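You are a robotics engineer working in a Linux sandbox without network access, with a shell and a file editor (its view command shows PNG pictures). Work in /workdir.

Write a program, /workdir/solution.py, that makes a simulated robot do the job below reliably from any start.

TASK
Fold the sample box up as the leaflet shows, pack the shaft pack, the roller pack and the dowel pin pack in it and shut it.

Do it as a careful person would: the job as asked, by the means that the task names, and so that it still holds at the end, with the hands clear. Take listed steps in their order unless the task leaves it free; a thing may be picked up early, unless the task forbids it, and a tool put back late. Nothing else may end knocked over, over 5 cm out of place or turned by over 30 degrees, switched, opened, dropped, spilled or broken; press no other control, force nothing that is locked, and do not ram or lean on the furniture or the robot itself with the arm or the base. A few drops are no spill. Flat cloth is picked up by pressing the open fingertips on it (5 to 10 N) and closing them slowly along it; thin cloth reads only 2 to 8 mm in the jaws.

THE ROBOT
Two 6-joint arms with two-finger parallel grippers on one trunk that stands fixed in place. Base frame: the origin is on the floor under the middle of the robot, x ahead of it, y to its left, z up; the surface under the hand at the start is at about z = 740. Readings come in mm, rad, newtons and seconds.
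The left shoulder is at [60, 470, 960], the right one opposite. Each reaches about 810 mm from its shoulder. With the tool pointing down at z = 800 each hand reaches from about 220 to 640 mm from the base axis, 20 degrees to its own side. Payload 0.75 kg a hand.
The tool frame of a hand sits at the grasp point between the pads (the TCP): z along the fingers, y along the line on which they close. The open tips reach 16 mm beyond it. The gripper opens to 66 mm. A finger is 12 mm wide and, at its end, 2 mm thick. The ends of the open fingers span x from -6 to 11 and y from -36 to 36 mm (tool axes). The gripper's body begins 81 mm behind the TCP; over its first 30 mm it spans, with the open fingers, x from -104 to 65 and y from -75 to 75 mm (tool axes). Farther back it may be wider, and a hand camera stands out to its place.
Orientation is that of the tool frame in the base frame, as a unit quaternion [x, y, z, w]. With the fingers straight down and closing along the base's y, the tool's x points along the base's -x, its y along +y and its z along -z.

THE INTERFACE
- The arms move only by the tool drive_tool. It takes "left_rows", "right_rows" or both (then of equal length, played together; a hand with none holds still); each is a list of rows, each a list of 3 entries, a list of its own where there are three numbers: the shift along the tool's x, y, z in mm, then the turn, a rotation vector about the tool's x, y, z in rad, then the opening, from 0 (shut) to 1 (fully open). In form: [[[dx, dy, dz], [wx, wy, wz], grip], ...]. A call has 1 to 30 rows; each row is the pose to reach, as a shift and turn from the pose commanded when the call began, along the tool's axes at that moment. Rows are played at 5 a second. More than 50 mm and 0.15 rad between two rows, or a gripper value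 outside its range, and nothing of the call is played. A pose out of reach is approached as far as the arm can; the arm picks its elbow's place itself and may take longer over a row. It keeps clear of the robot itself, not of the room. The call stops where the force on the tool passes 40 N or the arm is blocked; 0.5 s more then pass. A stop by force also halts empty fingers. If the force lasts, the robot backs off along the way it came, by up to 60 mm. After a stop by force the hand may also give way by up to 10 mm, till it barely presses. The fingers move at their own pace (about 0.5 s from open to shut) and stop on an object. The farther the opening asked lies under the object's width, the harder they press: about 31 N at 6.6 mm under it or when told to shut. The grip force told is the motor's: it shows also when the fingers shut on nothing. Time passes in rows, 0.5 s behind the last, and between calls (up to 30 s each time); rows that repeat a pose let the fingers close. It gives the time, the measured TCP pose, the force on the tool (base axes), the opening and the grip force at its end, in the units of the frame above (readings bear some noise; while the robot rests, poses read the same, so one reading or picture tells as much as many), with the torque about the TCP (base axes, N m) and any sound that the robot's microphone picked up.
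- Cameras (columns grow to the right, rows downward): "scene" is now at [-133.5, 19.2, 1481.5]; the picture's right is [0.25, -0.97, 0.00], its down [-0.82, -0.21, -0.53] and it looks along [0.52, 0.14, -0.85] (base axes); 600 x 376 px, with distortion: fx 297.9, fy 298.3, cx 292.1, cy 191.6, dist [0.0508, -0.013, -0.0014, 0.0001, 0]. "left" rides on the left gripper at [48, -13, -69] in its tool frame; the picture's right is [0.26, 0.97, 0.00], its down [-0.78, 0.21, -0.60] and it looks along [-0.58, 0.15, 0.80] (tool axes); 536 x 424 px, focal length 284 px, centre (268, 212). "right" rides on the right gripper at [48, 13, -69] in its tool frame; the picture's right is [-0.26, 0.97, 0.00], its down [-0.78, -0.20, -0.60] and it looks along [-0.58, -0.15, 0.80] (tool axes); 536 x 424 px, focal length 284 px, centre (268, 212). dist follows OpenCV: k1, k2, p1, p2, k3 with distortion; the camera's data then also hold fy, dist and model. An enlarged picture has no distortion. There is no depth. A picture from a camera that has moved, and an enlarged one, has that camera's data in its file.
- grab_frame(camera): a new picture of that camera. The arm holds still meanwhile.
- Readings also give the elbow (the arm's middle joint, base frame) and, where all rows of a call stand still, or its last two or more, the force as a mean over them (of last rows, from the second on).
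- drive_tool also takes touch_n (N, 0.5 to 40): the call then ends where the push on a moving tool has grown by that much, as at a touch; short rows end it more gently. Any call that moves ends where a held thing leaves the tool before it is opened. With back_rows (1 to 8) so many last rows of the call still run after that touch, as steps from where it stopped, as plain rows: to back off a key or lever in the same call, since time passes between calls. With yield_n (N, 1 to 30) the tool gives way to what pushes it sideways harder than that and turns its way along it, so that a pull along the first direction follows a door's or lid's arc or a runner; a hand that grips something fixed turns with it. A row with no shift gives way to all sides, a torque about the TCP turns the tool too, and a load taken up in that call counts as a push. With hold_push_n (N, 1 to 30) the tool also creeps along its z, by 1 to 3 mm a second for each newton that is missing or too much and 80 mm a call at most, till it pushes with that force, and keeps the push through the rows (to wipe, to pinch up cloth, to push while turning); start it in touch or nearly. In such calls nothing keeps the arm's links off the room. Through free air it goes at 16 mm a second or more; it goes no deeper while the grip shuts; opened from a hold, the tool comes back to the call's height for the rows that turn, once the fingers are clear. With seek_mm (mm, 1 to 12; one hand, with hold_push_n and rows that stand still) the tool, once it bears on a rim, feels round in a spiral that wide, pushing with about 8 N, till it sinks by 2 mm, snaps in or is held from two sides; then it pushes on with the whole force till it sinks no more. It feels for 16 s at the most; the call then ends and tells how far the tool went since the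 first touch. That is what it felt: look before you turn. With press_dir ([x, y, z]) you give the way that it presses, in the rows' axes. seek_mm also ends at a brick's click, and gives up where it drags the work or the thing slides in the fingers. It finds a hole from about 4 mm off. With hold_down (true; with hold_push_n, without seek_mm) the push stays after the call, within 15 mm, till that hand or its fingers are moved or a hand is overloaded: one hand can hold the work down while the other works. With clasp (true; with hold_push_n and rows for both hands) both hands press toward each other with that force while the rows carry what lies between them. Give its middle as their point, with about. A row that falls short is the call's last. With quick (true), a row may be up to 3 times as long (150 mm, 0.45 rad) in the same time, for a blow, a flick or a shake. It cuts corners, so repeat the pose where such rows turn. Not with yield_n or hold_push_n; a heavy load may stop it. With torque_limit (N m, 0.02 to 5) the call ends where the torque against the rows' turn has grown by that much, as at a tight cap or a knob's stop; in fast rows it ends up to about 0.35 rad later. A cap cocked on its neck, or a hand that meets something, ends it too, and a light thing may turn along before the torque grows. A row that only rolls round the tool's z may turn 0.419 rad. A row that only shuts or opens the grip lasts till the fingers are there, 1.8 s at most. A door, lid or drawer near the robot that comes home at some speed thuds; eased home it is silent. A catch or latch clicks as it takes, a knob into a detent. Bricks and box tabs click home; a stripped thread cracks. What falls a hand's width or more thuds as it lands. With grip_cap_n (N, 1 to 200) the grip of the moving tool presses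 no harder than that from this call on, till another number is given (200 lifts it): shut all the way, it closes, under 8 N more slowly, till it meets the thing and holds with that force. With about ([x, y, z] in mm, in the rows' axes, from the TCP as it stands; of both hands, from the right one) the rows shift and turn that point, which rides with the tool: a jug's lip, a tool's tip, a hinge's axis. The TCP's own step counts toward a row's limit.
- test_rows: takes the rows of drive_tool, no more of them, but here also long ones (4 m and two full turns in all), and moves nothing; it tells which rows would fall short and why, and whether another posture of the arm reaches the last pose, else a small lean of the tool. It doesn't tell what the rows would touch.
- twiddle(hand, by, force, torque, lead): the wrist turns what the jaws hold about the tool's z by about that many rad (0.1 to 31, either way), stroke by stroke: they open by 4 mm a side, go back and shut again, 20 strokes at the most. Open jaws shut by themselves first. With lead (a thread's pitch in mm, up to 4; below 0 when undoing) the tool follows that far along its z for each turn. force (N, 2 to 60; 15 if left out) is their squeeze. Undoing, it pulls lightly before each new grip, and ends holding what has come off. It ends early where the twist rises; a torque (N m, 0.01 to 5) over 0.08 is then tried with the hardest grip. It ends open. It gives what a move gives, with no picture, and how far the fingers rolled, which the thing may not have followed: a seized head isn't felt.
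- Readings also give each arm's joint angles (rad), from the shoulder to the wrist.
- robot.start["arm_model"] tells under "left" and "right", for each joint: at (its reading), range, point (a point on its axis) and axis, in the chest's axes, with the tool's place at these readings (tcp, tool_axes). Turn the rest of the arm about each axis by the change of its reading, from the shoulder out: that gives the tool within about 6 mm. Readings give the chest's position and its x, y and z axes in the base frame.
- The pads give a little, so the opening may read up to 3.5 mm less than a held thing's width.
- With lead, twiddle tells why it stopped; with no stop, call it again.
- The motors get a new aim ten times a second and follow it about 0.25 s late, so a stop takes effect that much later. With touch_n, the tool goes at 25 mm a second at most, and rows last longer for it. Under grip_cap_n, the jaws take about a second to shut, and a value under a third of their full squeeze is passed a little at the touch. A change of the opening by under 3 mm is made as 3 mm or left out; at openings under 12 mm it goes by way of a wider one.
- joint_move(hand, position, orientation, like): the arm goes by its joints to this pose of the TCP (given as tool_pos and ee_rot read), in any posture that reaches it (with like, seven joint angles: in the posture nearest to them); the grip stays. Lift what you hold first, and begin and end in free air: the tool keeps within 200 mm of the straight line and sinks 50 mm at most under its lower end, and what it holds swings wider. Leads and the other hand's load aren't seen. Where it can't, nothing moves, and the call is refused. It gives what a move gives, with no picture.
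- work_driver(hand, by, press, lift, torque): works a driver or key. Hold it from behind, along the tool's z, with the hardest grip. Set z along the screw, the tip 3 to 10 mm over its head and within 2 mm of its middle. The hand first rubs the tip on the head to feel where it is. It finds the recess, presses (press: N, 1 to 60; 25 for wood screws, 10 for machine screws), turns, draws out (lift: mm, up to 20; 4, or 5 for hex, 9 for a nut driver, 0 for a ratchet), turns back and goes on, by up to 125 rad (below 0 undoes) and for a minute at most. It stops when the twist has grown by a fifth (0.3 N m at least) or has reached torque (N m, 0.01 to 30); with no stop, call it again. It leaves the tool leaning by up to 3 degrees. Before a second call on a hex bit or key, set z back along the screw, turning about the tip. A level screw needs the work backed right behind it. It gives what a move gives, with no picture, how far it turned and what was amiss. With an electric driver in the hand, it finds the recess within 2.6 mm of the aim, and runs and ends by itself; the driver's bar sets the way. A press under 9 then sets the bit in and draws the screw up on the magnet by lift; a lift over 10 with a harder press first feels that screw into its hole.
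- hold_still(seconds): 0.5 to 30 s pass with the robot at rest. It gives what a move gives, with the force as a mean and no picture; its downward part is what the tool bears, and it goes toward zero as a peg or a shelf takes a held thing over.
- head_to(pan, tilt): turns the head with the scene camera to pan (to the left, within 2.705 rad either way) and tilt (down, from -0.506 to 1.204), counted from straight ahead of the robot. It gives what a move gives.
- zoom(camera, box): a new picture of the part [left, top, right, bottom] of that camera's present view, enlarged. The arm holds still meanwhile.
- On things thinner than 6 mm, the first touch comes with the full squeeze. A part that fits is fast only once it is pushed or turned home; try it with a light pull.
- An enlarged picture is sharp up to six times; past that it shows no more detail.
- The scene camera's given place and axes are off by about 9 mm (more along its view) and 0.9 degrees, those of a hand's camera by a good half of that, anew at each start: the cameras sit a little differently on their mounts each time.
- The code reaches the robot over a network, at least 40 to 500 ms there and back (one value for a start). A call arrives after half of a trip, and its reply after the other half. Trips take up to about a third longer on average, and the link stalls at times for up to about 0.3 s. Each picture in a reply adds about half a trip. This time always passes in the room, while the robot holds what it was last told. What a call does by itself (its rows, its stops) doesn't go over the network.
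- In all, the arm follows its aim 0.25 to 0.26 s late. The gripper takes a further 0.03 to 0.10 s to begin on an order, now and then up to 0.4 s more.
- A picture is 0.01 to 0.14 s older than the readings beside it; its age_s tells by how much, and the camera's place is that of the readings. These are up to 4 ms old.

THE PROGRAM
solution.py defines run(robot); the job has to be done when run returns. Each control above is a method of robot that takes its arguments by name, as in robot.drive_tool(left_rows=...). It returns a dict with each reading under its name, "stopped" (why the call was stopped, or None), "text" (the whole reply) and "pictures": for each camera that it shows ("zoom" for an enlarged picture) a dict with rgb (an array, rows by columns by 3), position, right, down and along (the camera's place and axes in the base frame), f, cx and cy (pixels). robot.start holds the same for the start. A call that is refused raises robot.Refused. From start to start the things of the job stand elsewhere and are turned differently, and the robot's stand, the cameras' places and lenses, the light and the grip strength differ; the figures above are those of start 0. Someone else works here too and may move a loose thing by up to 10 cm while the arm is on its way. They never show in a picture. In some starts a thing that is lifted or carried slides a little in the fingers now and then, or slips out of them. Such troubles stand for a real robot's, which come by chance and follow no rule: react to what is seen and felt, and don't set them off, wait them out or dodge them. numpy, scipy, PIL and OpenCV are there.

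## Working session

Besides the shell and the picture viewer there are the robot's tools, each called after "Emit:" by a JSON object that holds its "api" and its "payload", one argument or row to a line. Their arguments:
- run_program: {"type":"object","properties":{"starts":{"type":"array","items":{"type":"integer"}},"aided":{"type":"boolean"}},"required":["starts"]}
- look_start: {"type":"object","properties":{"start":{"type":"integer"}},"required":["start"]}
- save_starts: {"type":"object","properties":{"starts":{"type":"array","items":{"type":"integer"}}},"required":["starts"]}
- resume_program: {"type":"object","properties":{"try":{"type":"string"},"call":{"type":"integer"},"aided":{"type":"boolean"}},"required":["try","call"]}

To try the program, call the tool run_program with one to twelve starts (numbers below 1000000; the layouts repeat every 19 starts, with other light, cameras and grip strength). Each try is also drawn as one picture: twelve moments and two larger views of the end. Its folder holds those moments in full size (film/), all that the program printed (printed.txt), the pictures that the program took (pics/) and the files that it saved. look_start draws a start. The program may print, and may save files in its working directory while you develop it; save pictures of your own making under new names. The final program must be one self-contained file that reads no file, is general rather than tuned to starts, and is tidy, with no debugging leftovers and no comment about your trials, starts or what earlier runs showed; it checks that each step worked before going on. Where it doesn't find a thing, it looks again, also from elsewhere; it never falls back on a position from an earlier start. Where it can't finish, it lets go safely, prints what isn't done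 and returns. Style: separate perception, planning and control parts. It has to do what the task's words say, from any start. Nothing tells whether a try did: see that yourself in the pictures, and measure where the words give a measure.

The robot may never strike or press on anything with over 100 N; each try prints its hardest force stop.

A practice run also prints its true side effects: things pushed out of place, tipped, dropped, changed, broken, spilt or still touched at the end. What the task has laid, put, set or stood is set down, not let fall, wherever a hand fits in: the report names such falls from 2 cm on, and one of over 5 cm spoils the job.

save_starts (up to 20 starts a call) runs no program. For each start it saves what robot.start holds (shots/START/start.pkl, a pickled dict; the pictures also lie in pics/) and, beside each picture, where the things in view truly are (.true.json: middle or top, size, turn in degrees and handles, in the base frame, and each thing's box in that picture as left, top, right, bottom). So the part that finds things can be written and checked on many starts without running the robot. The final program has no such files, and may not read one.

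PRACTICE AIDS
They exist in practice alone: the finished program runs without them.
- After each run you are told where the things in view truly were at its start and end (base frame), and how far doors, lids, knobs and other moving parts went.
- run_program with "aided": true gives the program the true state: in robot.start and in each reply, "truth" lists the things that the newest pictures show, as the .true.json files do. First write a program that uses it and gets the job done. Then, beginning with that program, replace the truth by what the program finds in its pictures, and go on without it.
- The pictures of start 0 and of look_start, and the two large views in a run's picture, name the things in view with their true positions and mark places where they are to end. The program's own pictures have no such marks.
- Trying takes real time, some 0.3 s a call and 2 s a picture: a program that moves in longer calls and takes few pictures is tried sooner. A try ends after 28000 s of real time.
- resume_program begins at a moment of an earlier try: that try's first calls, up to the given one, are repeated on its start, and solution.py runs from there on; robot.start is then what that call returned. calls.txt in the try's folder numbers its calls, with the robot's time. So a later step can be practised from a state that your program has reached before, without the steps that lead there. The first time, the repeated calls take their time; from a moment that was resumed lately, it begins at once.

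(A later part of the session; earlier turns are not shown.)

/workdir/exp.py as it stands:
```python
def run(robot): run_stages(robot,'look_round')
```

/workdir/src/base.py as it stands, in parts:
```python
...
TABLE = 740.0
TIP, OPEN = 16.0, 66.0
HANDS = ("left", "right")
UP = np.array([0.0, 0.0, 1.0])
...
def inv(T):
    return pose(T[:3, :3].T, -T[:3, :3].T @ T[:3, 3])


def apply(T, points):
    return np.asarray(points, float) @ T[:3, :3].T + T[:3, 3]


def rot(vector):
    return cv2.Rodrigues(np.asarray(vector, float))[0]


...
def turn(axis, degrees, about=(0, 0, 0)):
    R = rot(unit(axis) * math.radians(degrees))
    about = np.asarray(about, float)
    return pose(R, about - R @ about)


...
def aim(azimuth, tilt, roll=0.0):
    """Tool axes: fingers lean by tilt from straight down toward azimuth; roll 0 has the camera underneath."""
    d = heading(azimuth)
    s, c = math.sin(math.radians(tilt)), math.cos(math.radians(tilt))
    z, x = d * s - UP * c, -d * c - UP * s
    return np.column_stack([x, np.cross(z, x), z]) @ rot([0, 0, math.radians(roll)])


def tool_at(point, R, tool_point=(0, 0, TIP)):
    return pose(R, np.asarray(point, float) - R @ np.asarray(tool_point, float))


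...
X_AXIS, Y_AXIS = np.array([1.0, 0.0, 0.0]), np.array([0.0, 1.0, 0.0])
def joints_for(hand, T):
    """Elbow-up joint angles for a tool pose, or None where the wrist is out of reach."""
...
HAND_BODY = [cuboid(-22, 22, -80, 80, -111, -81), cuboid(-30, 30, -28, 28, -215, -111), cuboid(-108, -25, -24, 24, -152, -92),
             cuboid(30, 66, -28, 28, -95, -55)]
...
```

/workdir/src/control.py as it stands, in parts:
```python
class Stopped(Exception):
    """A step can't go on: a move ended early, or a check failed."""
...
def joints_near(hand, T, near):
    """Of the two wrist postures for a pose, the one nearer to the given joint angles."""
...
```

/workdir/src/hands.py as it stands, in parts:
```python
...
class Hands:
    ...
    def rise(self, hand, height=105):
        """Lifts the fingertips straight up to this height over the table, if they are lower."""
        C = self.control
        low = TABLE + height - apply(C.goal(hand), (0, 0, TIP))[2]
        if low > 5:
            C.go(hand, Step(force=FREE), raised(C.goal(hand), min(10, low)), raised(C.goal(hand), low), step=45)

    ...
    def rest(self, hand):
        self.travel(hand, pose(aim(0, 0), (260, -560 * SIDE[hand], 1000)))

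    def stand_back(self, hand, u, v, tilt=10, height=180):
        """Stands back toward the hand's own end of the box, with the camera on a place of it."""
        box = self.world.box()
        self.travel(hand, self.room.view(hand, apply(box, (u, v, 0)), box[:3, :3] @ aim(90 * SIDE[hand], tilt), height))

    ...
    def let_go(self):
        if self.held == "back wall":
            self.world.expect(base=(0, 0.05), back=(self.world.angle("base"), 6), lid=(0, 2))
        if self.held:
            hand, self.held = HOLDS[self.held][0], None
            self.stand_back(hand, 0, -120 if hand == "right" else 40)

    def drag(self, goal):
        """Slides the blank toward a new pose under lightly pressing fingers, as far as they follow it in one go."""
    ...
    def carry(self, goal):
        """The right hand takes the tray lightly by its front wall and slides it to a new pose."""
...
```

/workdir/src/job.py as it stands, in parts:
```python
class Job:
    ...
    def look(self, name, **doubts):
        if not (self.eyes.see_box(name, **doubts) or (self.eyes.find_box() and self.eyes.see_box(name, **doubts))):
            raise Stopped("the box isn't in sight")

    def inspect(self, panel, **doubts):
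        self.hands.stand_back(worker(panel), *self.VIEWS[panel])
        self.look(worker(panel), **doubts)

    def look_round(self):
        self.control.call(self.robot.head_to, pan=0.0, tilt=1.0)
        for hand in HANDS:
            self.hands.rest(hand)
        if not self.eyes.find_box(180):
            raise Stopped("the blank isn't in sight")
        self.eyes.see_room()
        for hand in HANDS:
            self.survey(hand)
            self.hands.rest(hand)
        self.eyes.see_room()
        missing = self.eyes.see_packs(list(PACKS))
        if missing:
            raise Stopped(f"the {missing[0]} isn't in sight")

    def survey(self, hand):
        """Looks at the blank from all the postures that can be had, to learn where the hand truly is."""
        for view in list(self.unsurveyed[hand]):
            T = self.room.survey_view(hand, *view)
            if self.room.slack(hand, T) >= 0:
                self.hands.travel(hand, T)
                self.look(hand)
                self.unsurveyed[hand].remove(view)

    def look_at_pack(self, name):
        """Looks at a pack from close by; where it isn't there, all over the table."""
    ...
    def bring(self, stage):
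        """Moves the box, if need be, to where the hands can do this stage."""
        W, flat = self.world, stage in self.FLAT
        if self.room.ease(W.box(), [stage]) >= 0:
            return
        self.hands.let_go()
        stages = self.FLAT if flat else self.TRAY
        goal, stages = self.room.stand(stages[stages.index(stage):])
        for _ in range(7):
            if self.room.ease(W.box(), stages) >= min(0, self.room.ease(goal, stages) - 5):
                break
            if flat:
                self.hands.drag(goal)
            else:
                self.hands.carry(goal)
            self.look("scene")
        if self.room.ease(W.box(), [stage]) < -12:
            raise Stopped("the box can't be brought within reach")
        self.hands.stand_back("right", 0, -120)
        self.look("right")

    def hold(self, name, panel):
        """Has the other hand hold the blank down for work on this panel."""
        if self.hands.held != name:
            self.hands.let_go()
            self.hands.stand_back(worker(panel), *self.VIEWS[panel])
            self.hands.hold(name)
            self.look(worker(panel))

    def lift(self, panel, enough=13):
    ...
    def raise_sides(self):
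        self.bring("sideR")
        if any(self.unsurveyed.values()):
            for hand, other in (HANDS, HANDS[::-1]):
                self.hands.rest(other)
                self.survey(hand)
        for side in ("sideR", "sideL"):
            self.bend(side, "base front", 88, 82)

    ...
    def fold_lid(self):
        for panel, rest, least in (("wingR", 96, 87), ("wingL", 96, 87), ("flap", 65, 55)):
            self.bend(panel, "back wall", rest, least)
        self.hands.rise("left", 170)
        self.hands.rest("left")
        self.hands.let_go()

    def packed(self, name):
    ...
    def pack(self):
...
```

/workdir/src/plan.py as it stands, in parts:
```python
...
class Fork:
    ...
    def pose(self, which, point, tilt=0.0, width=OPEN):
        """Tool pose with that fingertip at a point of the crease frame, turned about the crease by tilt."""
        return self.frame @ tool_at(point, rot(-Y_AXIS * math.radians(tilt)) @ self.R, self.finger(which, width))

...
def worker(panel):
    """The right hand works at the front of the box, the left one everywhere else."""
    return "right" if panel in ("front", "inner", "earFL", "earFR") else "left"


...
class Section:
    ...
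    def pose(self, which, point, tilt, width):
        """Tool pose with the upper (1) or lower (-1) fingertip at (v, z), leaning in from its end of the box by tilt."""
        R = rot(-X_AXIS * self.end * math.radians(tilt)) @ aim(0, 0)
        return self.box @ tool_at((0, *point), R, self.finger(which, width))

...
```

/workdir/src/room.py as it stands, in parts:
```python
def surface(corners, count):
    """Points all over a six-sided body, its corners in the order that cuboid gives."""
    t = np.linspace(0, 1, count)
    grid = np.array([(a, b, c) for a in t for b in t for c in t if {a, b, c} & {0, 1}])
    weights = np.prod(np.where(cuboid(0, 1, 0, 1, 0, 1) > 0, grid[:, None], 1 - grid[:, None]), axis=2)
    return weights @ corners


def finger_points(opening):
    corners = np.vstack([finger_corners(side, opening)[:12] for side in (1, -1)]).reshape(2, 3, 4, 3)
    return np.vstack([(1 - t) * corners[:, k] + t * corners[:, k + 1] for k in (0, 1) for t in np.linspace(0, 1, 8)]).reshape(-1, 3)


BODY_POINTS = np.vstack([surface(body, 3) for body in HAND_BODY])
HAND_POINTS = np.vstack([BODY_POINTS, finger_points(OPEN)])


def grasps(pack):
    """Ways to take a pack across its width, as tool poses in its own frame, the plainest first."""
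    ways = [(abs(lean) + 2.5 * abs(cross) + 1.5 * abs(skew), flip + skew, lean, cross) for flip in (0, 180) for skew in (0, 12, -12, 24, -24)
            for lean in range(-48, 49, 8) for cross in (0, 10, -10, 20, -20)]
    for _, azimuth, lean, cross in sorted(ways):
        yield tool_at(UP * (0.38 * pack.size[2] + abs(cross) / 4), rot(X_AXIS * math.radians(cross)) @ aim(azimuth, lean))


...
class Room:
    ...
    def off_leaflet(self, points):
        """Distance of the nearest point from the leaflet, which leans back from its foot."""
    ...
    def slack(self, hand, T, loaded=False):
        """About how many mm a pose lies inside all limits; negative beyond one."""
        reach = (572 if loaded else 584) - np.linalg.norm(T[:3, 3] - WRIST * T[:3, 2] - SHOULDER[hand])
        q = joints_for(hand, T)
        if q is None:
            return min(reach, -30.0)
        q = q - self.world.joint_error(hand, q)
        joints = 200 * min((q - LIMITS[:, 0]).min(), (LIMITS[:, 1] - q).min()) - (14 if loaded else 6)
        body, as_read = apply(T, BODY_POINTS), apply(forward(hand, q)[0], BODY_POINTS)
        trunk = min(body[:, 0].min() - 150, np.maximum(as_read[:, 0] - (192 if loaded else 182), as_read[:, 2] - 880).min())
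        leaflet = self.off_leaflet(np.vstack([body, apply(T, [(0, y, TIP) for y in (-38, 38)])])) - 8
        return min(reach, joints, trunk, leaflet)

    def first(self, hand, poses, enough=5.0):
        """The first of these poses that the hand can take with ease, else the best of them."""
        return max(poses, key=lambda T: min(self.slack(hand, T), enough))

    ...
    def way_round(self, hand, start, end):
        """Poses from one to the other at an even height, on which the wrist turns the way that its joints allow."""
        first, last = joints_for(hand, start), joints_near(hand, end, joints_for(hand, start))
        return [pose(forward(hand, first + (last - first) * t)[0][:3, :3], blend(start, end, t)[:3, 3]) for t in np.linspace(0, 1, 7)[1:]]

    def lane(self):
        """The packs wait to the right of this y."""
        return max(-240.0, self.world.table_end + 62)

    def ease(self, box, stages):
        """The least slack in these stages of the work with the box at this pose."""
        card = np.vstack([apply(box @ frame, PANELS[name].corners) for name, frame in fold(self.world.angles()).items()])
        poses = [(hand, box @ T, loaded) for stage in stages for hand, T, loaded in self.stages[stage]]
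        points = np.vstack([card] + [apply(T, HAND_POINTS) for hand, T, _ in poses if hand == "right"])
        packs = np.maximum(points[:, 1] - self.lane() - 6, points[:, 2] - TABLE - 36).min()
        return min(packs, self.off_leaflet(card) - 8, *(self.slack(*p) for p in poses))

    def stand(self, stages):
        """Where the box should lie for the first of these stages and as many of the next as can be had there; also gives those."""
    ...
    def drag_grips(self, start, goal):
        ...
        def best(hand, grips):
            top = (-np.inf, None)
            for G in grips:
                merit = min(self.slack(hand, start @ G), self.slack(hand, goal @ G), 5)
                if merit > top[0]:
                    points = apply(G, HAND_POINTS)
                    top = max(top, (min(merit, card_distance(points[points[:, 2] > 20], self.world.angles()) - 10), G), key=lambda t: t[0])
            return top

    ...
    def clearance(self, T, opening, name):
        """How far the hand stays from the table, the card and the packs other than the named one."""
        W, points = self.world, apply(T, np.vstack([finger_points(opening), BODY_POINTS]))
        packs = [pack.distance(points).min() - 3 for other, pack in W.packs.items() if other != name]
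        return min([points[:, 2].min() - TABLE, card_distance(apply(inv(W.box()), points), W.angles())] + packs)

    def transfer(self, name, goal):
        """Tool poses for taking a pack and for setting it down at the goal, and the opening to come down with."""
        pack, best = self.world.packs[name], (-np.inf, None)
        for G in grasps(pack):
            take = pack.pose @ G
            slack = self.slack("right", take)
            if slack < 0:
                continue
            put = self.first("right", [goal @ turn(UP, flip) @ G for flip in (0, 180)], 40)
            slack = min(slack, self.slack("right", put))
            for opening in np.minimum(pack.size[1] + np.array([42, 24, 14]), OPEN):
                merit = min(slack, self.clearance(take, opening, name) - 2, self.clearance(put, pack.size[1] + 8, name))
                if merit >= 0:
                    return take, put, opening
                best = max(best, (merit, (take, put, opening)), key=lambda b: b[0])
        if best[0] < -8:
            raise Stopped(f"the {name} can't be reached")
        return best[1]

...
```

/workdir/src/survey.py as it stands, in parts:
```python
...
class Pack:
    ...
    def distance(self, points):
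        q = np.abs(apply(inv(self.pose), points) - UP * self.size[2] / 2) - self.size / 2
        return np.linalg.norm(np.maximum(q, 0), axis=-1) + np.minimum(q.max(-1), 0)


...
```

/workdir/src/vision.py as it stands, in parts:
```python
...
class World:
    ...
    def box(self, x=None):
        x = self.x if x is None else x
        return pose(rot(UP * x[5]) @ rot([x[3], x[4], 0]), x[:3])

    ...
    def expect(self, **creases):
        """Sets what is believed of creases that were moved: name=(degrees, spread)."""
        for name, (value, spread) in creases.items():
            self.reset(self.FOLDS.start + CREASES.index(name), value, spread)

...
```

```bash
cd /workdir && python3 - <<'E'
s=open('src/room.py').read()
s=s.replace("reach = (572 if loaded else 584)","reach = (572 if loaded else 590)")
s=s.replace('''BODY_POINTS = np.vstack([surface(body, 3) for body in HAND_BODY])
HAND_POINTS = np.vstack([BODY_POINTS, finger_points(OPEN)])
''','''BODY_POINTS = np.vstack([surface(body, 3) for body in HAND_BODY])
BODY_SKIN = np.vstack([surface(body, 8) for body in HAND_BODY])
OPEN_FINGERS = finger_points(OPEN)
''')
s=s.replace('''        points = np.vstack([card] + [apply(T, HAND_POINTS) for hand, T, _ in poses if hand == "right"])
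        packs = np.maximum(points[:, 1] - self.lane() - 6, points[:, 2] - TABLE - 36).min()
        return min(packs, self.off_leaflet(card) - 8, *(self.slack(*p) for p in poses))''','''        fingers = np.vstack([apply(T, OPEN_FINGERS) for _, T, _ in poses])
        packs = [1.5 * pack.distance(fingers).min() - 6 for pack in self.world.packs.values() if pack.pose[1, 3] < self.lane() + 8]
        return min(card[:, 1].min() - self.lane() - 10, self.off_leaflet(card) - 8, *packs, *(self.slack(*p) for p in poses))''')
s=s.replace("points = apply(G, HAND_POINTS)","points = apply(G, np.vstack([OPEN_FINGERS, BODY_SKIN]))").replace("np.vstack([finger_points(opening), BODY_POINTS])","np.vstack([finger_points(opening), BODY_SKIN])")
s=s.replace("max(-240.0, self.world.table_end + 62)","max(-260.0, self.world.table_end + 58)")
s=s.replace('''    ways = [(abs(lean) + 2.5 * abs(cross) + 1.5 * abs(skew), flip + skew, lean, cross) for flip in (0, 180) for skew in (0, 12, -12, 24, -24)
            for lean in range(-48, 49, 8) for cross in (0, 10, -10, 20, -20)]
    for _, azimuth, lean, cross in sorted(ways):
        yield tool_at(UP * (0.38 * pack.size[2] + abs(cross) / 4), rot(X_AXIS * math.radians(cross)) @ aim(azimuth, lean))''','''    ways = itertools.product(range(-48, 49, 8), (0, 10, -10, 20, -20), (0, 12, -12, 24, -24))
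    for lean, cross, skew in sorted(ways, key=lambda way: np.abs(way) @ (1, 2.5, 1.5)):
        yield tool_at(UP * (0.38 * pack.size[2] + abs(cross) / 4), rot(X_AXIS * math.radians(cross)) @ aim(skew, lean))''')
s=s.replace('''            take = pack.pose @ G
            slack = self.slack("right", take)
            if slack < 0:
                continue
            put = self.first("right", [goal @ turn(UP, flip) @ G for flip in (0, 180)], 40)
''','''            take = self.first("right", [pack.pose @ G @ turn(UP, flip) for flip in (0, 180)], 50)
            slack = self.slack("right", take) - 6
            if slack < 0:
                continue
            put = self.first("right", [goal @ turn(UP, flip) @ inv(pack.pose) @ take for flip in (0, 180)], 50)
''')
s=s.replace('''trunk = min(body[:, 0].min() - 150, np.maximum(as_read[:, 0] - (192 if loaded else 182), as_read[:, 2] - 880).min())''','''trunk = min(body[:, 0].min() - 150, np.maximum(as_read[:, 0] - (192 if loaded else 182), as_read[:, 2] - 880).min())
        twist = 100 * (2.6 - abs(q[5]))''').replace("return min(reach, joints, trunk, leaflet)","return min(reach, joints, twist, trunk, leaflet)")
open('src/room.py','w').write(s)
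s=open('src/hands.py').read()
s=s.replace('''        if self.held == "back wall":
            self.world.expect(base=(0, 0.05)''','''        if self.held == "back wall":
            self.rise("left", 180)
            self.world.expect(base=(0, 0.05)''')
open('src/hands.py','w').write(s)
s=open('src/job.py').read()
s=s.replace('''            self.hands.stand_back(worker(panel), *self.VIEWS[panel])
            self.hands.hold(name)
            self.look(worker(panel))
''','''            self.hands.hold(name)
            self.inspect(panel)
''')
s=s.replace('''        if any(self.unsurveyed.values()):
            for hand, other in (HANDS, HANDS[::-1]):
                self.hands.rest(other)
                self.survey(hand)
''','''        for hand, other in (HANDS, HANDS[::-1]):
            if len(self.unsurveyed[hand]) > 1:
                self.hands.rest(other)
                self.survey(hand)
''')
s=s.replace('''            self.survey(hand)
            self.hands.rest(hand)
''','''            self.survey(hand)
''').replace('''                self.unsurveyed[hand].remove(view)
''','''                self.unsurveyed[hand].remove(view)
        self.hands.rest(hand)
''')
s=s.replace('''        if self.room.ease(W.box(), [stage]) >= 0:
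            return
        self.hands.let_go()
        stages = self.FLAT if flat else self.TRAY
        goal, stages = self.room.stand(stages[stages.index(stage):])
        for _ in range(7):
            if self.room.ease(W.box(), stages) >= min(0, self.room.ease(goal, stages) - 5):
                break
            if flat:
                self.hands.drag(goal)
            else:
                self.hands.carry(goal)
            self.look("scene")
        if self.room.ease(W.box(), [stage]) < -12:
            raise Stopped("the box can't be brought within reach")
        self.hands.stand_back("right", 0, -120)
        self.look("right")
''','''        if self.room.ease(W.box(), [stage]) >= -2:
            return
        stages = self.FLAT if flat else self.TRAY
        goal, stages = self.room.stand(stages[stages.index(stage):])
        for _ in range(7):
            if self.room.ease(W.box(), stages) >= min(0, self.room.ease(goal, stages) - 6):
                return
            self.hands.let_go()
            if flat:
                self.hands.drag(goal)
            else:
                self.hands.carry(goal)
            self.hands.stand_back("right", 0, -120)
            self.look("scene")
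            self.look("right")
        if self.room.ease(W.box(), [stage]) < -12:
            raise Stopped("the box can't be brought within reach")
''')
s=s.replace('''        self.hands.rise("left", 170)
        self.hands.rest("left")
        self.hands.let_go()
''','''        self.hands.let_go()
        self.hands.rest("left")
''')
open('src/job.py','w').write(s)
E
./mk exp.py; ./dr 0 1 2 3 4 5 6 7 8 9 10 11 12 13 14 15 16 17 18 | grep -v "^  move.*(\[0, 0, 0\], 66)" | tr '\n' '|' | sed 's/|start/\nstart/g; s/  */ /g; s/ [01]s|/|/g; s/stand //g; s/'"'"'//g'
```

```text
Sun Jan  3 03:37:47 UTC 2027
start 0| [416, 133, 6] [sideR, sideL, back ears] 16| [402, 1, 3] [front ears, front] 10| [377, -58, 3] [packs, lid] 16| sim s 842
start 1| unsurveyed {left: 0, right: 1}| move rol [251, -64, -20] -> [283, -277, 0] ([-8, 0, 0], 66)| move sha [418, 27, -8] -> [550, -274, 0] ([24, 0, 0], 66)| [332, 139, 24] [sideR] 16| drag [453, 269, 35] [346, 155, 25] [left]| [404, 1, 1] [sideL, back ears, front ears, front] 9 2s| [378, -61, 1] [packs, lid] 17| sim s 875
start 2| unsurveyed {left: 0, right: 1}| move dow [573, -51, -159] -> [556, -359, 0] ([-24, 0, 0], 66)| [405, 0, 3] [sideL, back ears, front ears, front] 8| [379, -59, 3] [packs, lid] 16| sim s 838
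start 3| move dow [228, -235, -16] -> [280, -284, 0] ([-24, 0, 0], 66)| [391, 170, -22] [sideR, sideL, back ears] 16| [406, 1, -2] [front ears, front] 8| ! drag:1553 go left+right {body-sideL: 1, body-earFL: 1}| [380, -63, -2] [packs, lid] 17| sim s 857
start 4| unsurveyed {left: 0, right: 2}| move dow [575, -43, 76] -> [556, -254, 0] ([32, 0, 0], 66)| move rol [518, 66, 57] -> [463, -247, 0] ([39, 10, 12], 66)| [411, 160, -1] [sideR, sideL, back ears] 16| drag [418, 340, 24] [412, 184, 2] [left]| [390, 59, -1] [front ears] 16| [394, 21, 0] [front] -1| [340, -36, 0] [packs, lid] 16| sim s 900
start 5| unsurveyed {left: 0, right: 1}| move dow [251, -273, -162] -> [280, -284, 0] ([8, 0, 0], 66)| move rol [259, -85, -133] -> [379, -277, 0] ([8, 0, 0], 66)| [319, 211, 4] [sideR] 16| [425, 58, 21] [sideL] 16| [387, -46, 4] [back ears] 4| ! drag:1553 go left+right {body-earFR: 0}| [392, 10, 8] [front] 7| [403, -78, 0] [wingL, flap, packs, lid] 16| sim s 941
start 6| [416, 132, 7] [sideR, sideL, back ears] 16 2s| [371, 49, 6] [front ears] 16| [407, -5, 0] [front] 12| [381, -63, 0] [packs, lid] 16| sim s 875
start 7| [404, 2, 0] [sideL, back ears, front ears, front] 9 2s| [376, -59, 0] [packs, lid] 17| sim s 797
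start 8| ! survey:1805 jump right {swing: 192}| unsurveyed {left: 0, right: 1}| move rol [487, -61, -93] -> [463, -275, 0] ([-8, 0, 0], 66)| move sha [360, 72, 2] -> [322, -272, 0] ([24, 0, 0], 66)| ! put_pack:1713 go right {roller pack: 0, margin: -1}| ! put_pack:1713 DRIVEN right -1 body 195| move dow [596, -116, -76] -> [556, -282, 0] ([-32, 10, 0], 58)| [408, 175, -6] [sideR, sideL, back ears] 16| ! drag:1553 go left+right {pitch: 0}| ! drag:1557 go left+right {pitch: 3}| ! stand_back:1505 jump right {swing: 163, pitch: 1}| [400, 2, 3] [front ears, front] 10| [378, -58, 3] [packs, lid] 16| sim s 866
start 9| unsurveyed {left: 0, right: 2}| move dow [515, -56, -139] -> [556, -284, 0] ([-16, 0, 0], 66)| [410, 165, -3] [sideR, sideL, back ears] 16| drag [449, 279, 33] [418, 188, 5] [left]| [401, 1, 3] [front ears, front] 10| [377, -58, 3] [packs, lid] 17| sim s 904
start 10| move dow [258, -245, -124] -> [280, -284, 0] ([16, 0, 0], 66)| [404, 1, 1] [sideL, back ears, front ears, front] 9| [378, -62, 1] [packs, lid] 18| sim s 816
start 11| unsurveyed {left: 0, right: 1}| move sha [493, -35, 7] -> [490, -349, 0] ([16, 0, 0], 66)| [411, 158, 0] [sideR, sideL, back ears] 16| [400, 3, 3] [front ears, front] 9| [376, -58, 3] [packs, lid] 17| sim s 863
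start 12| unsurveyed {left: 0, right: 1}| [403, 3, 0] [sideL, back ears, front ears, front] 8 2s| [376, -59, 0] [packs, lid] 17| sim s 832
start 13| unsurveyed {left: 0, right: 1}| move sha [524, -1, 161] -> [538, -274, 0] ([-8, -20, 0], 48)| [409, 21, 3] [sideL, back ears, front ears] 12| [405, -3, 1] [front] 12| [380, -61, 1] [packs, lid] 17| sim s 874
start 14| move rol [577, -126, -45] -> [559, -277, 0] ([8, 10, 0], 66)| [404, 2, 1] [sideL, back ears, front ears, front] 9 2s| [378, -60, 1] [packs, lid] 16| sim s 820
start 15| move dow [551, -136, -80] -> [556, -284, 0] ([-8, 0, 0], 66)| [416, 132, 6] [sideR, sideL, back ears] 16 2s| [400, 3, 3] [front ears, front] 9| [377, -58, 3] [packs, lid] 16| sim s 846
start 16| unsurveyed {left: 0, right: 2}| move sha [502, -29, 148] -> [550, -274, 0] ([-8, -10, 0], 66)| [361, 220, -22] [sideR] 16| ! drag:1553 go left+right {pitch: 2}| ! drag:1557 go left+right {pitch: 2}| ! lift_edge:1584 go left {pitch: 8}| ! lift_edge:1586 go left {pitch: 8}| [404, 2, 1] [sideL, back ears, front ears, front] 9| ! fold_ear:1611 go left {leaf: 7}| [378, -63, 1] [packs, lid] 18| sim s 867
start 17| unsurveyed {left: 0, right: 1}| [408, 64, -7] [sideL, back ears, front ears] 16 2s| [412, -8, -3] [front] 12| [392, -72, -3] [packs, lid] 16| sim s 854
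start 18| unsurveyed {left: 0, right: 2}| move dow [457, 37, 105] -> [280, -274, 0] ([16, -10, 0], 66)| [291, 209, 11] [sideR] 16| [413, 18, 2] [sideL, back ears, front ears] 16 2s| [392, 11, 8] [front] 6| [395, -74, -1] [wingL, flap, packs, lid] 16| sim s 922|
```

```bash
cd /workdir && python3 - <<'E'
s=open('src/room.py').read()
s=s.replace('''        twist = 100 * (2.6 - abs(q[5]))''','''        wrist = 200 * min(2.6 - abs(q[5]), q[4] - 0.25)''').replace("min(reach, joints, twist, trunk, leaflet)","min(reach, joints, wrist, trunk, leaflet)")
s=s.replace("first, last = joints_for(hand, start), joints_near(hand, end, joints_for(hand, start))","first, last = joints_for(hand, start), joints_for(hand, end)")
open('src/room.py','w').write(s)
E
echo "def run(robot): run_stages(robot,'park_packs')" > exp.py; ./mk exp.py; ./dr 8 16 4 13| grep -v "^  move.*(\[0, 0, 0\], 66)" | tr '\n' '|' | sed 's/|start/\nstart/g; s/  */ /g; s/ [01]s|/|/g; s/stand //g; s/'"'"'//g'
```

```text
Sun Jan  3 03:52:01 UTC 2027
start 8| ! survey:1805 jump right {swing: 192}| unsurveyed {left: 0, right: 1}| move rol [487, -61, -93] -> [463, -275, 0] ([-8, 0, 0], 66)| move sha [360, 72, 2] -> [322, -272, 0] ([24, 0, 0], 66)| move dow [596, -116, -76] -> [556, -282, 0] ([-32, 10, 0], 58)| [411, 157, 0] [sideR, sideL, back ears] 16| [401, 3, 2] [front ears, front] 9| [401, -76, 2] [packs, lid] 16| sim s 864
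start 16| unsurveyed {left: 0, right: 2}| move sha [502, -29, 148] -> [550, -274, 0] ([-8, -10, 0], 66)| [341, 216, -6] [sideR] 16| [404, 2, 0] [sideL, back ears, front ears, front] 9| ! fold_ear:1611 go left {leaf: 7}| [395, -73, 0] [packs, lid] 16| sim s 867
start 4| unsurveyed {left: 0, right: 2}| move dow [575, -43, 76] -> [556, -254, 0] ([32, 0, 0], 66)| ! put_pack:1717 go right {shaft pack: 3}| ! put_pack:1719 go right {shaft pack: 3}| move rol [518, 66, 57] -> [463, -247, 0] ([36, 9, 24], 66)| [409, 169, -4] [sideR, sideL, back ears] 16 2s| drag [418, 340, 24] [410, 184, -1] [left]| [393, 60, -2] [front ears] 16| [393, 21, 2] [front] -1| [350, -41, 2] [packs, lid] 16| sim s 898
start 13| unsurveyed {left: 0, right: 1}| move sha [524, -1, 161] -> [538, -274, 0] ([-8, -20, 0], 48)| [404, 2, 1] [sideL, back ears, front ears, front] 9 2s| [402, -78, 1] [packs, lid] 16| sim s 841|
```

Emit:
{"api": "run_program", "payload": {
  "starts": [3,4,8,13],
  "aided": true
}}

```text
start 3: the program ran to its end; ended at 120 s after 90 calls; force stops 0; side effects: none; picture: runs/045_start3/film.png
truly, at the start (base frame, mm): sample box middle [385.0, 99.0, 741.0], turned -24.0 degrees; shaft pack middle [461.0, -165.0, 752.0], turned -92.0 degrees; sample box inside top [385.0, 101.0, 743.0], turned -24.0 degrees; roller pack middle [276.0, -150.0, 754.0], turned -6.0 degrees; dowel pin pack middle [228.0, -235.0, 750.0], turned -16.0 degrees; sample box left side middle [272.0, 149.0, 741.0], turned to 0.0 degrees (shut 90.0, open 0.0); sample box front wall middle [341.0, 0.0, 741.0], turned to -0.0 degrees (shut 90.0, open 0.0); sample box left front ear middle [229.0, 51.0, 741.0], turned to -0.0 degrees (shut 90.0, open 0.0); sample box back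 wall middle [429.0, 198.0, 741.0], turned to -0.0 degrees (shut 90.0, open 0.0); sample box left back ear middle [316.0, 248.0, 741.0], turned to 0.0 degrees (shut 90.0, open 0.0); sample box wall top middle [328.0, -27.0, 741.0], turned to -0.0 degrees (shut 90.0, open 0.0); sample box inner wall middle [317.0, -54.0, 741.0], turned to -0.0 degrees (shut 90.0, open 0.0); sample box right side middle [497.0, 49.0, 741.0], turned to 0.0 degrees (shut 90.0, open 0.0); sample box right front ear middle [453.0, -49.0, 741.0], turned to -0.0 degrees (shut 90.0, open 0.0); sample box right back ear middle [541.0, 148.0, 741.0], turned to 0.0 degrees (shut 90.0, open 0.0); sample box lid middle [471.0, 292.0, 741.0], turned to 0.0 degrees (shut 90.0, open 0.0)
truly, at the end (base frame, mm): sample box middle [385.0, 99.0, 741.0], turned -24.0 degrees; shaft pack middle [484.0, -267.0, 752.0], turned -179.0 degrees; sample box inside top [385.0, 101.0, 743.0], turned -24.0 degrees; roller pack middle [370.0, -302.0, 754.0], turned -90.0 degrees; dowel pin pack middle [286.0, -281.0, 750.0], turned 1.0 degrees; sample box right front ear middle [453.0, -49.0, 741.0], turned to -0.0 degrees (shut 90.0, open 0.0); sample box inner wall middle [317.0, -54.0, 741.0], turned to -0.0 degrees (shut 90.0, open 0.0); sample box wall top middle [328.0, -27.0, 741.0], turned to -0.0 degrees (shut 90.0, open 0.0); sample box front wall middle [341.0, 0.0, 741.0], turned to -0.0 degrees (shut 90.0, open 0.0); sample box left lid wing middle [369.0, 341.0, 741.0], turned to 0.0 degrees (shut 90.0, open 0.0); sample box right side middle [497.0, 49.0, 741.0], turned to 0.0 degrees (shut 90.0, open 0.0); sample box lid flap middle [511.0, 382.0, 741.0], turned to 0.0 degrees (shut 90.0, open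 0.0); sample box left back ear middle [316.0, 248.0, 741.0], turned to 0.0 degrees (shut 90.0, open 0.0); sample box left front ear middle [229.0, 51.0, 741.0], turned to -0.0 degrees (shut 90.0, open 0.0); desk calendar middle [830.0, -280.0, 805.0], turned -105.0 degrees; sample box lid middle [471.0, 292.0, 741.0], turned to 0.0 degrees (shut 90.0, open 0.0)
truly, parts that move: sample box left side turns from 90 (shut) to 0 (open) degrees: 0 at the start, 0 to 0 on the way, 0 at the end; sample box front wall turns from 90 (shut) to 0 (open) degrees: -0 at the start, -0 to -0 on the way, -0 at the end; sample box left front ear turns from 90 (shut) to 0 (open) degrees: -0 at the start, -0 to -0 on the way, -0 at the end; sample box back wall turns from 90 (shut) to 0 (open) degrees: -0 at the start, -0 to -0 on the way, -0 at the end; sample box left back ear turns from 90 (shut) to 0 (open) degrees: 0 at the start, 0 to 0 on the way, 0 at the end; sample box wall top turns from 90 (shut) to 0 (open) degrees: -0 at the start, -0 to -0 on the way, -0 at the end; sample box inner wall turns from 90 (shut) to 0 (open) degrees: -0 at the start, -0 to -0 on the way, -0 at the end; sample box right side turns from 90 (shut) to 0 (open) degrees: 0 at the start, 0 to 0 on the way, 0 at the end

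start 4: the program ran to its end; ended at 144 s after 92 calls; force stops 2, the hardest at 40 N; side effects: sample rollers is still touched; picture: runs/045_start4/film.png
truly, at the start (base frame, mm): sample box middle [418.0, 340.0, 741.0], turned 24.0 degrees; shaft pack middle [355.0, -15.0, 752.0], turned 52.0 degrees; sample box inside top [418.0, 342.0, 743.0], turned 24.0 degrees; roller pack middle [518.0, 66.0, 754.0], turned 57.0 degrees; dowel pin pack middle [575.0, -43.0, 750.0], turned 76.0 degrees; new wheel middle [530.0, -800.0, 756.0], turned -78.0 degrees; sample box back wall middle [374.0, 439.0, 741.0], turned to -0.0 degrees (shut 90.0, open 0.0); sample box left back ear middle [262.0, 389.0, 741.0], turned to 0.0 degrees (shut 90.0, open 0.0); sample box left side middle [306.0, 291.0, 741.0], turned to 0.0 degrees (shut 90.0, open 0.0); sample box right back ear middle [487.0, 489.0, 741.0], turned to 0.0 degrees (shut 90.0, open 0.0); sample box lid middle [333.0, 534.0, 741.0], turned to 0.0 degrees (shut 90.0, open 0.0); sample box right side middle [531.0, 390.0, 741.0], turned to 0.0 degrees (shut 90.0, open 0.0); sample box front wall middle [462.0, 241.0, 741.0], turned to -0.0 degrees (shut 90.0, open 0.0); sample box left lid wing middle [229.0, 491.0, 741.0], turned to 0.0 degrees (shut 90.0, open 0.0); sample box right lid wing middle [434.0, 582.0, 741.0], turned to 0.0 degrees (shut 90.0, open 0.0); sample box wall top middle [474.0, 214.0, 741.0], turned to -0.0 degrees (shut 90.0, open 0.0)
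truly, at the end (base frame, mm): sample box middle [418.0, 340.0, 741.0], turned 24.0 degrees; shaft pack middle [331.0, -258.0, 752.0], turned -1.0 degrees; sample box inside top [418.0, 342.0, 743.0], turned 24.0 degrees; roller pack middle [510.0, 57.0, 760.0], turned 50.0 degrees; dowel pin pack middle [462.0, -267.0, 750.0], turned -1.0 degrees; sample box inner wall middle [486.0, 187.0, 741.0], turned to -0.0 degrees (shut 90.0, open 0.0); sample box wall top middle [474.0, 214.0, 741.0], turned to -0.0 degrees (shut 90.0, open 0.0); sample box front wall middle [462.0, 241.0, 741.0], turned to -0.0 degrees (shut 90.0, open 0.0); sample box left front ear middle [349.0, 192.0, 741.0], turned to -0.0 degrees (shut 90.0, open 0.0); sample box right front ear middle [574.0, 292.0, 741.0], turned to -0.0 degrees (shut 90.0, open 0.0); sample box lid flap middle [293.0, 624.0, 741.0], turned to 0.0 degrees (shut 90.0, open 0.0); sample box lid middle [333.0, 534.0, 741.0], turned to 0.0 degrees (shut 90.0, open 0.0); sample box left lid wing middle [229.0, 491.0, 741.0], turned to 0.0 degrees (shut 90.0, open 0.0); leaflet middle [719.0, 272.0, 873.0], turned -94.0 degrees; sample box back wall middle [374.0, 439.0, 741.0], turned to -0.0 degrees (shut 90.0, open 0.0); sample box right lid wing middle [434.0, 582.0, 741.0], turned to 0.0 degrees (shut 90.0, open 0.0)
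truly, parts that move: sample box back wall turns from 90 (shut) to 0 (open) degrees: -0 at the start, -0 to -0 on the way, -0 at the end; sample box left back ear turns from 90 (shut) to 0 (open) degrees: 0 at the start, 0 to 0 on the way, 0 at the end; sample box left side turns from 90 (shut) to 0 (open) degrees: 0 at the start, 0 to 0 on the way, 0 at the end; sample box right back ear turns from 90 (shut) to 0 (open) degrees: 0 at the start, 0 to 0 on the way, 0 at the end; sample box lid turns from 90 (shut) to 0 (open) degrees: 0 at the start, 0 to 0 on the way, 0 at the end; sample box right side turns from 90 (shut) to 0 (open) degrees: 0 at the start, 0 to 0 on the way, 0 at the end; sample box front wall turns from 90 (shut) to 0 (open) degrees: -0 at the start, -0 to -0 on the way, -0 at the end; sample box left lid wing turns from 90 (shut) to 0 (open) degrees: 0 at the start, 0 to 0 on the way, 0 at the end

start 8: the program ran to its end; ended at 143 s after 104 calls; force stops 2, the hardest at 40 N; side effects: sample shaft is still touched; picture: runs/045_start8/film.png
truly, at the start (base frame, mm): sample box middle [452.0, 286.0, 741.0], turned 2.0 degrees; shaft pack middle [360.0, 72.0, 752.0], turned 2.0 degrees; sample box inside top [452.0, 288.0, 743.0], turned 2.0 degrees; roller pack middle [487.0, -61.0, 754.0], turned -93.0 degrees; dowel pin pack middle [596.0, -116.0, 750.0], turned -76.0 degrees; sample box back wall middle [449.0, 394.0, 741.0], turned to -0.0 degrees (shut 90.0, open 0.0); sample box right back ear middle [572.0, 397.0, 741.0], turned to 0.0 degrees (shut 90.0, open 0.0); sample box lid middle [446.0, 497.0, 741.0], turned to 0.0 degrees (shut 90.0, open 0.0); sample box right side middle [575.0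, 290.0, 741.0], turned to 0.0 degrees (shut 90.0, open 0.0); sample box left back ear middle [326.0, 390.0, 741.0], turned to 0.0 degrees (shut 90.0, open 0.0); sample box right lid wing middle [558.0, 504.0, 741.0], turned to 0.0 degrees (shut 90.0, open 0.0); sample box left side middle [329.0, 282.0, 741.0], turned to 0.0 degrees (shut 90.0, open 0.0); sample box left lid wing middle [333.0, 497.0, 741.0], turned to 0.0 degrees (shut 90.0, open 0.0); sample box front wall middle [455.0, 178.0, 741.0], turned to -0.0 degrees (shut 90.0, open 0.0); sample box right front ear middle [578.0, 182.0, 741.0], turned to -0.0 degrees (shut 90.0, open 0.0); sample box lid flap middle [443.0, 596.0, 741.0], turned to 0.0 degrees (shut 90.0, open 0.0)
truly, at the end (base frame, mm): sample box middle [452.0, 286.0, 741.0], turned 2.0 degrees; shaft pack middle [354.0, 63.0, 759.0], turned 2.0 degrees; sample box inside top [452.0, 288.0, 743.0], turned 2.0 degrees; roller pack middle [465.0, -263.0, 754.0], turned 180.0 degrees; dowel pin pack middle [596.0, -116.0, 750.0], turned -76.0 degrees; sample box left front ear middle [332.0, 175.0, 741.0], turned to -0.0 degrees (shut 90.0, open 0.0); sample box inner wall middle [457.0, 119.0, 741.0], turned to -0.0 degrees (shut 90.0, open 0.0); sample box wall top middle [456.0, 148.0, 741.0], turned to -0.0 degrees (shut 90.0, open 0.0); sample box front wall middle [455.0, 178.0, 741.0], turned to -0.0 degrees (shut 90.0, open 0.0); sample box left side middle [329.0, 282.0, 741.0], turned to 0.0 degrees (shut 90.0, open 0.0); sample box right front ear middle [578.0, 182.0, 741.0], turned to -0.0 degrees (shut 90.0, open 0.0); sample box left lid wing middle [333.0, 497.0, 741.0], turned to 0.0 degrees (shut 90.0, open 0.0);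 sample box left back ear middle [326.0, 390.0, 741.0], turned to 0.0 degrees (shut 90.0, open 0.0); sample box lid flap middle [443.0, 596.0, 741.0], turned to 0.0 degrees (shut 90.0, open 0.0); sample box right side middle [575.0, 290.0, 741.0], turned to 0.0 degrees (shut 90.0, open 0.0); sample box lid middle [446.0, 497.0, 741.0], turned to 0.0 degrees (shut 90.0, open 0.0)
truly, parts that move: sample box back wall turns from 90 (shut) to 0 (open) degrees: -0 at the start, -0 to -0 on the way, -0 at the end; sample box right back ear turns from 90 (shut) to 0 (open) degrees: 0 at the start, 0 to 0 on the way, 0 at the end; sample box lid turns from 90 (shut) to 0 (open) degrees: 0 at the start, 0 to 0 on the way, 0 at the end; sample box right side turns from 90 (shut) to 0 (open) degrees: 0 at the start, 0 to 0 on the way, 0 at the end; sample box left back ear turns from 90 (shut) to 0 (open) degrees: 0 at the start, 0 to 0 on the way, 0 at the end; sample box right lid wing turns from 90 (shut) to 0 (open) degrees: 0 at the start, 0 to 0 on the way, 0 at the end; sample box left side turns from 90 (shut) to 0 (open) degrees: 0 at the start, 0 to 0 on the way, 0 at the end; sample box left lid wing turns from 90 (shut) to 0 (open) degrees: 0 at the start, 0 to 0 on the way, 0 at the end

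start 13: the program ran to its end; ended at 102 s after 81 calls; force stops 2, the hardest at 40 N; side effects: sample shaft is still touched; picture: runs/045_start13/film.png
truly, at the start (base frame, mm): sample box middle [348.0, 208.0, 741.0], turned -8.0 degrees; shaft pack middle [524.0, -1.0, 752.0], turned 161.0 degrees; sample box inside top [348.0, 210.0, 743.0], turned -8.0 degrees; roller pack middle [302.0, -178.0, 754.0], turned -113.0 degrees; dowel pin pack middle [271.0, -68.0, 750.0], turned -140.0 degrees; sample box inner wall middle [326.0, 42.0, 741.0], turned to -0.0 degrees (shut 90.0, open 0.0); sample box wall top middle [330.0, 71.0, 741.0], turned to -0.0 degrees (shut 90.0, open 0.0); sample box front wall middle [334.0, 101.0, 741.0], turned to -0.0 degrees (shut 90.0, open 0.0); sample box right side middle [470.0, 192.0, 741.0], turned to 0.0 degrees (shut 90.0, open 0.0); sample box back wall middle [363.0, 315.0, 741.0], turned to -0.0 degrees (shut 90.0, open 0.0); sample box left front ear middle [212.0, 118.0, 741.0], turned to -0.0 degrees (shut 90.0, open 0.0); sample box left side middle [226.0, 224.0, 741.0], turned to 0.0 degrees (shut 90.0, open 0.0); sample box right front ear middle [456.0, 85.0, 741.0], turned to -0.0 degrees (shut 90.0, open 0.0); sample box right back ear middle [485.0, 298.0, 741.0], turned to 0.0 degrees (shut 90.0, open 0.0); sample box left back ear middle [241.0, 331.0, 741.0], turned to 0.0 degrees (shut 90.0, open 0.0); sample box lid middle [376.0, 417.0, 741.0], turned to 0.0 degrees (shut 90.0, open 0.0)
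truly, at the end (base frame, mm): sample box middle [348.0, 208.0, 741.0], turned -8.0 degrees; shaft pack middle [512.0, -12.0, 753.0], turned 160.0 degrees; sample box inside top [348.0, 210.0, 743.0], turned -8.0 degrees; roller pack middle [295.0, -280.0, 754.0], turned 179.0 degrees; dowel pin pack middle [391.0, -286.0, 750.0], turned -180.0 degrees; sample box right front ear middle [456.0, 85.0, 741.0], turned to -0.0 degrees (shut 90.0, open 0.0); sample box inner wall middle [326.0, 42.0, 741.0], turned to -0.0 degrees (shut 90.0, open 0.0); sample box wall top middle [330.0, 71.0, 741.0], turned to -0.0 degrees (shut 90.0, open 0.0); sample box front wall middle [334.0, 101.0, 741.0], turned to -0.0 degrees (shut 90.0, open 0.0); sample box right side middle [470.0, 192.0, 741.0], turned to 0.0 degrees (shut 90.0, open 0.0); sample box left lid wing middle [265.0, 436.0, 741.0], turned to 0.0 degrees (shut 90.0, open 0.0); sample box lid flap middle [390.0, 515.0, 741.0], turned to 0.0 degrees (shut 90.0, open 0.0); sample box right back ear middle [485.0, 298.0, 741.0], turned to 0.0 degrees (shut 90.0, open 0.0); sample box lid middle [376.0, 417.0, 741.0], turned to 0.0 degrees (shut 90.0, open 0.0); sample box left front ear middle [212.0, 118.0, 741.0], turned to -0.0 degrees (shut 90.0, open 0.0); sample box left back ear middle [241.0, 331.0, 741.0], turned to 0.0 degrees (shut 90.0, open 0.0)
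truly, parts that move: sample box inner wall turns from 90 (shut) to 0 (open) degrees: -0 at the start, -0 to -0 on the way, -0 at the end; sample box wall top turns from 90 (shut) to 0 (open) degrees: -0 at the start, -0 to -0 on the way, -0 at the end; sample box front wall turns from 90 (shut) to 0 (open) degrees: -0 at the start, -0 to -0 on the way, -0 at the end; sample box right side turns from 90 (shut) to 0 (open) degrees: 0 at the start, 0 to 0 on the way, 0 at the end; sample box back wall turns from 90 (shut) to 0 (open) degrees: -0 at the start, -0 to -0 on the way, -0 at the end; sample box left front ear turns from 90 (shut) to 0 (open) degrees: -0 at the start, -0 to -0 on the way, -0 at the end; sample box left side turns from 90 (shut) to 0 (open) degrees: 0 at the start, 0 to 0 on the way, 0 at the end; sample box right front ear turns from 90 (shut) to 0 (open) degrees: -0 at the start, -0 to -0 on the way, -0 at the end
```

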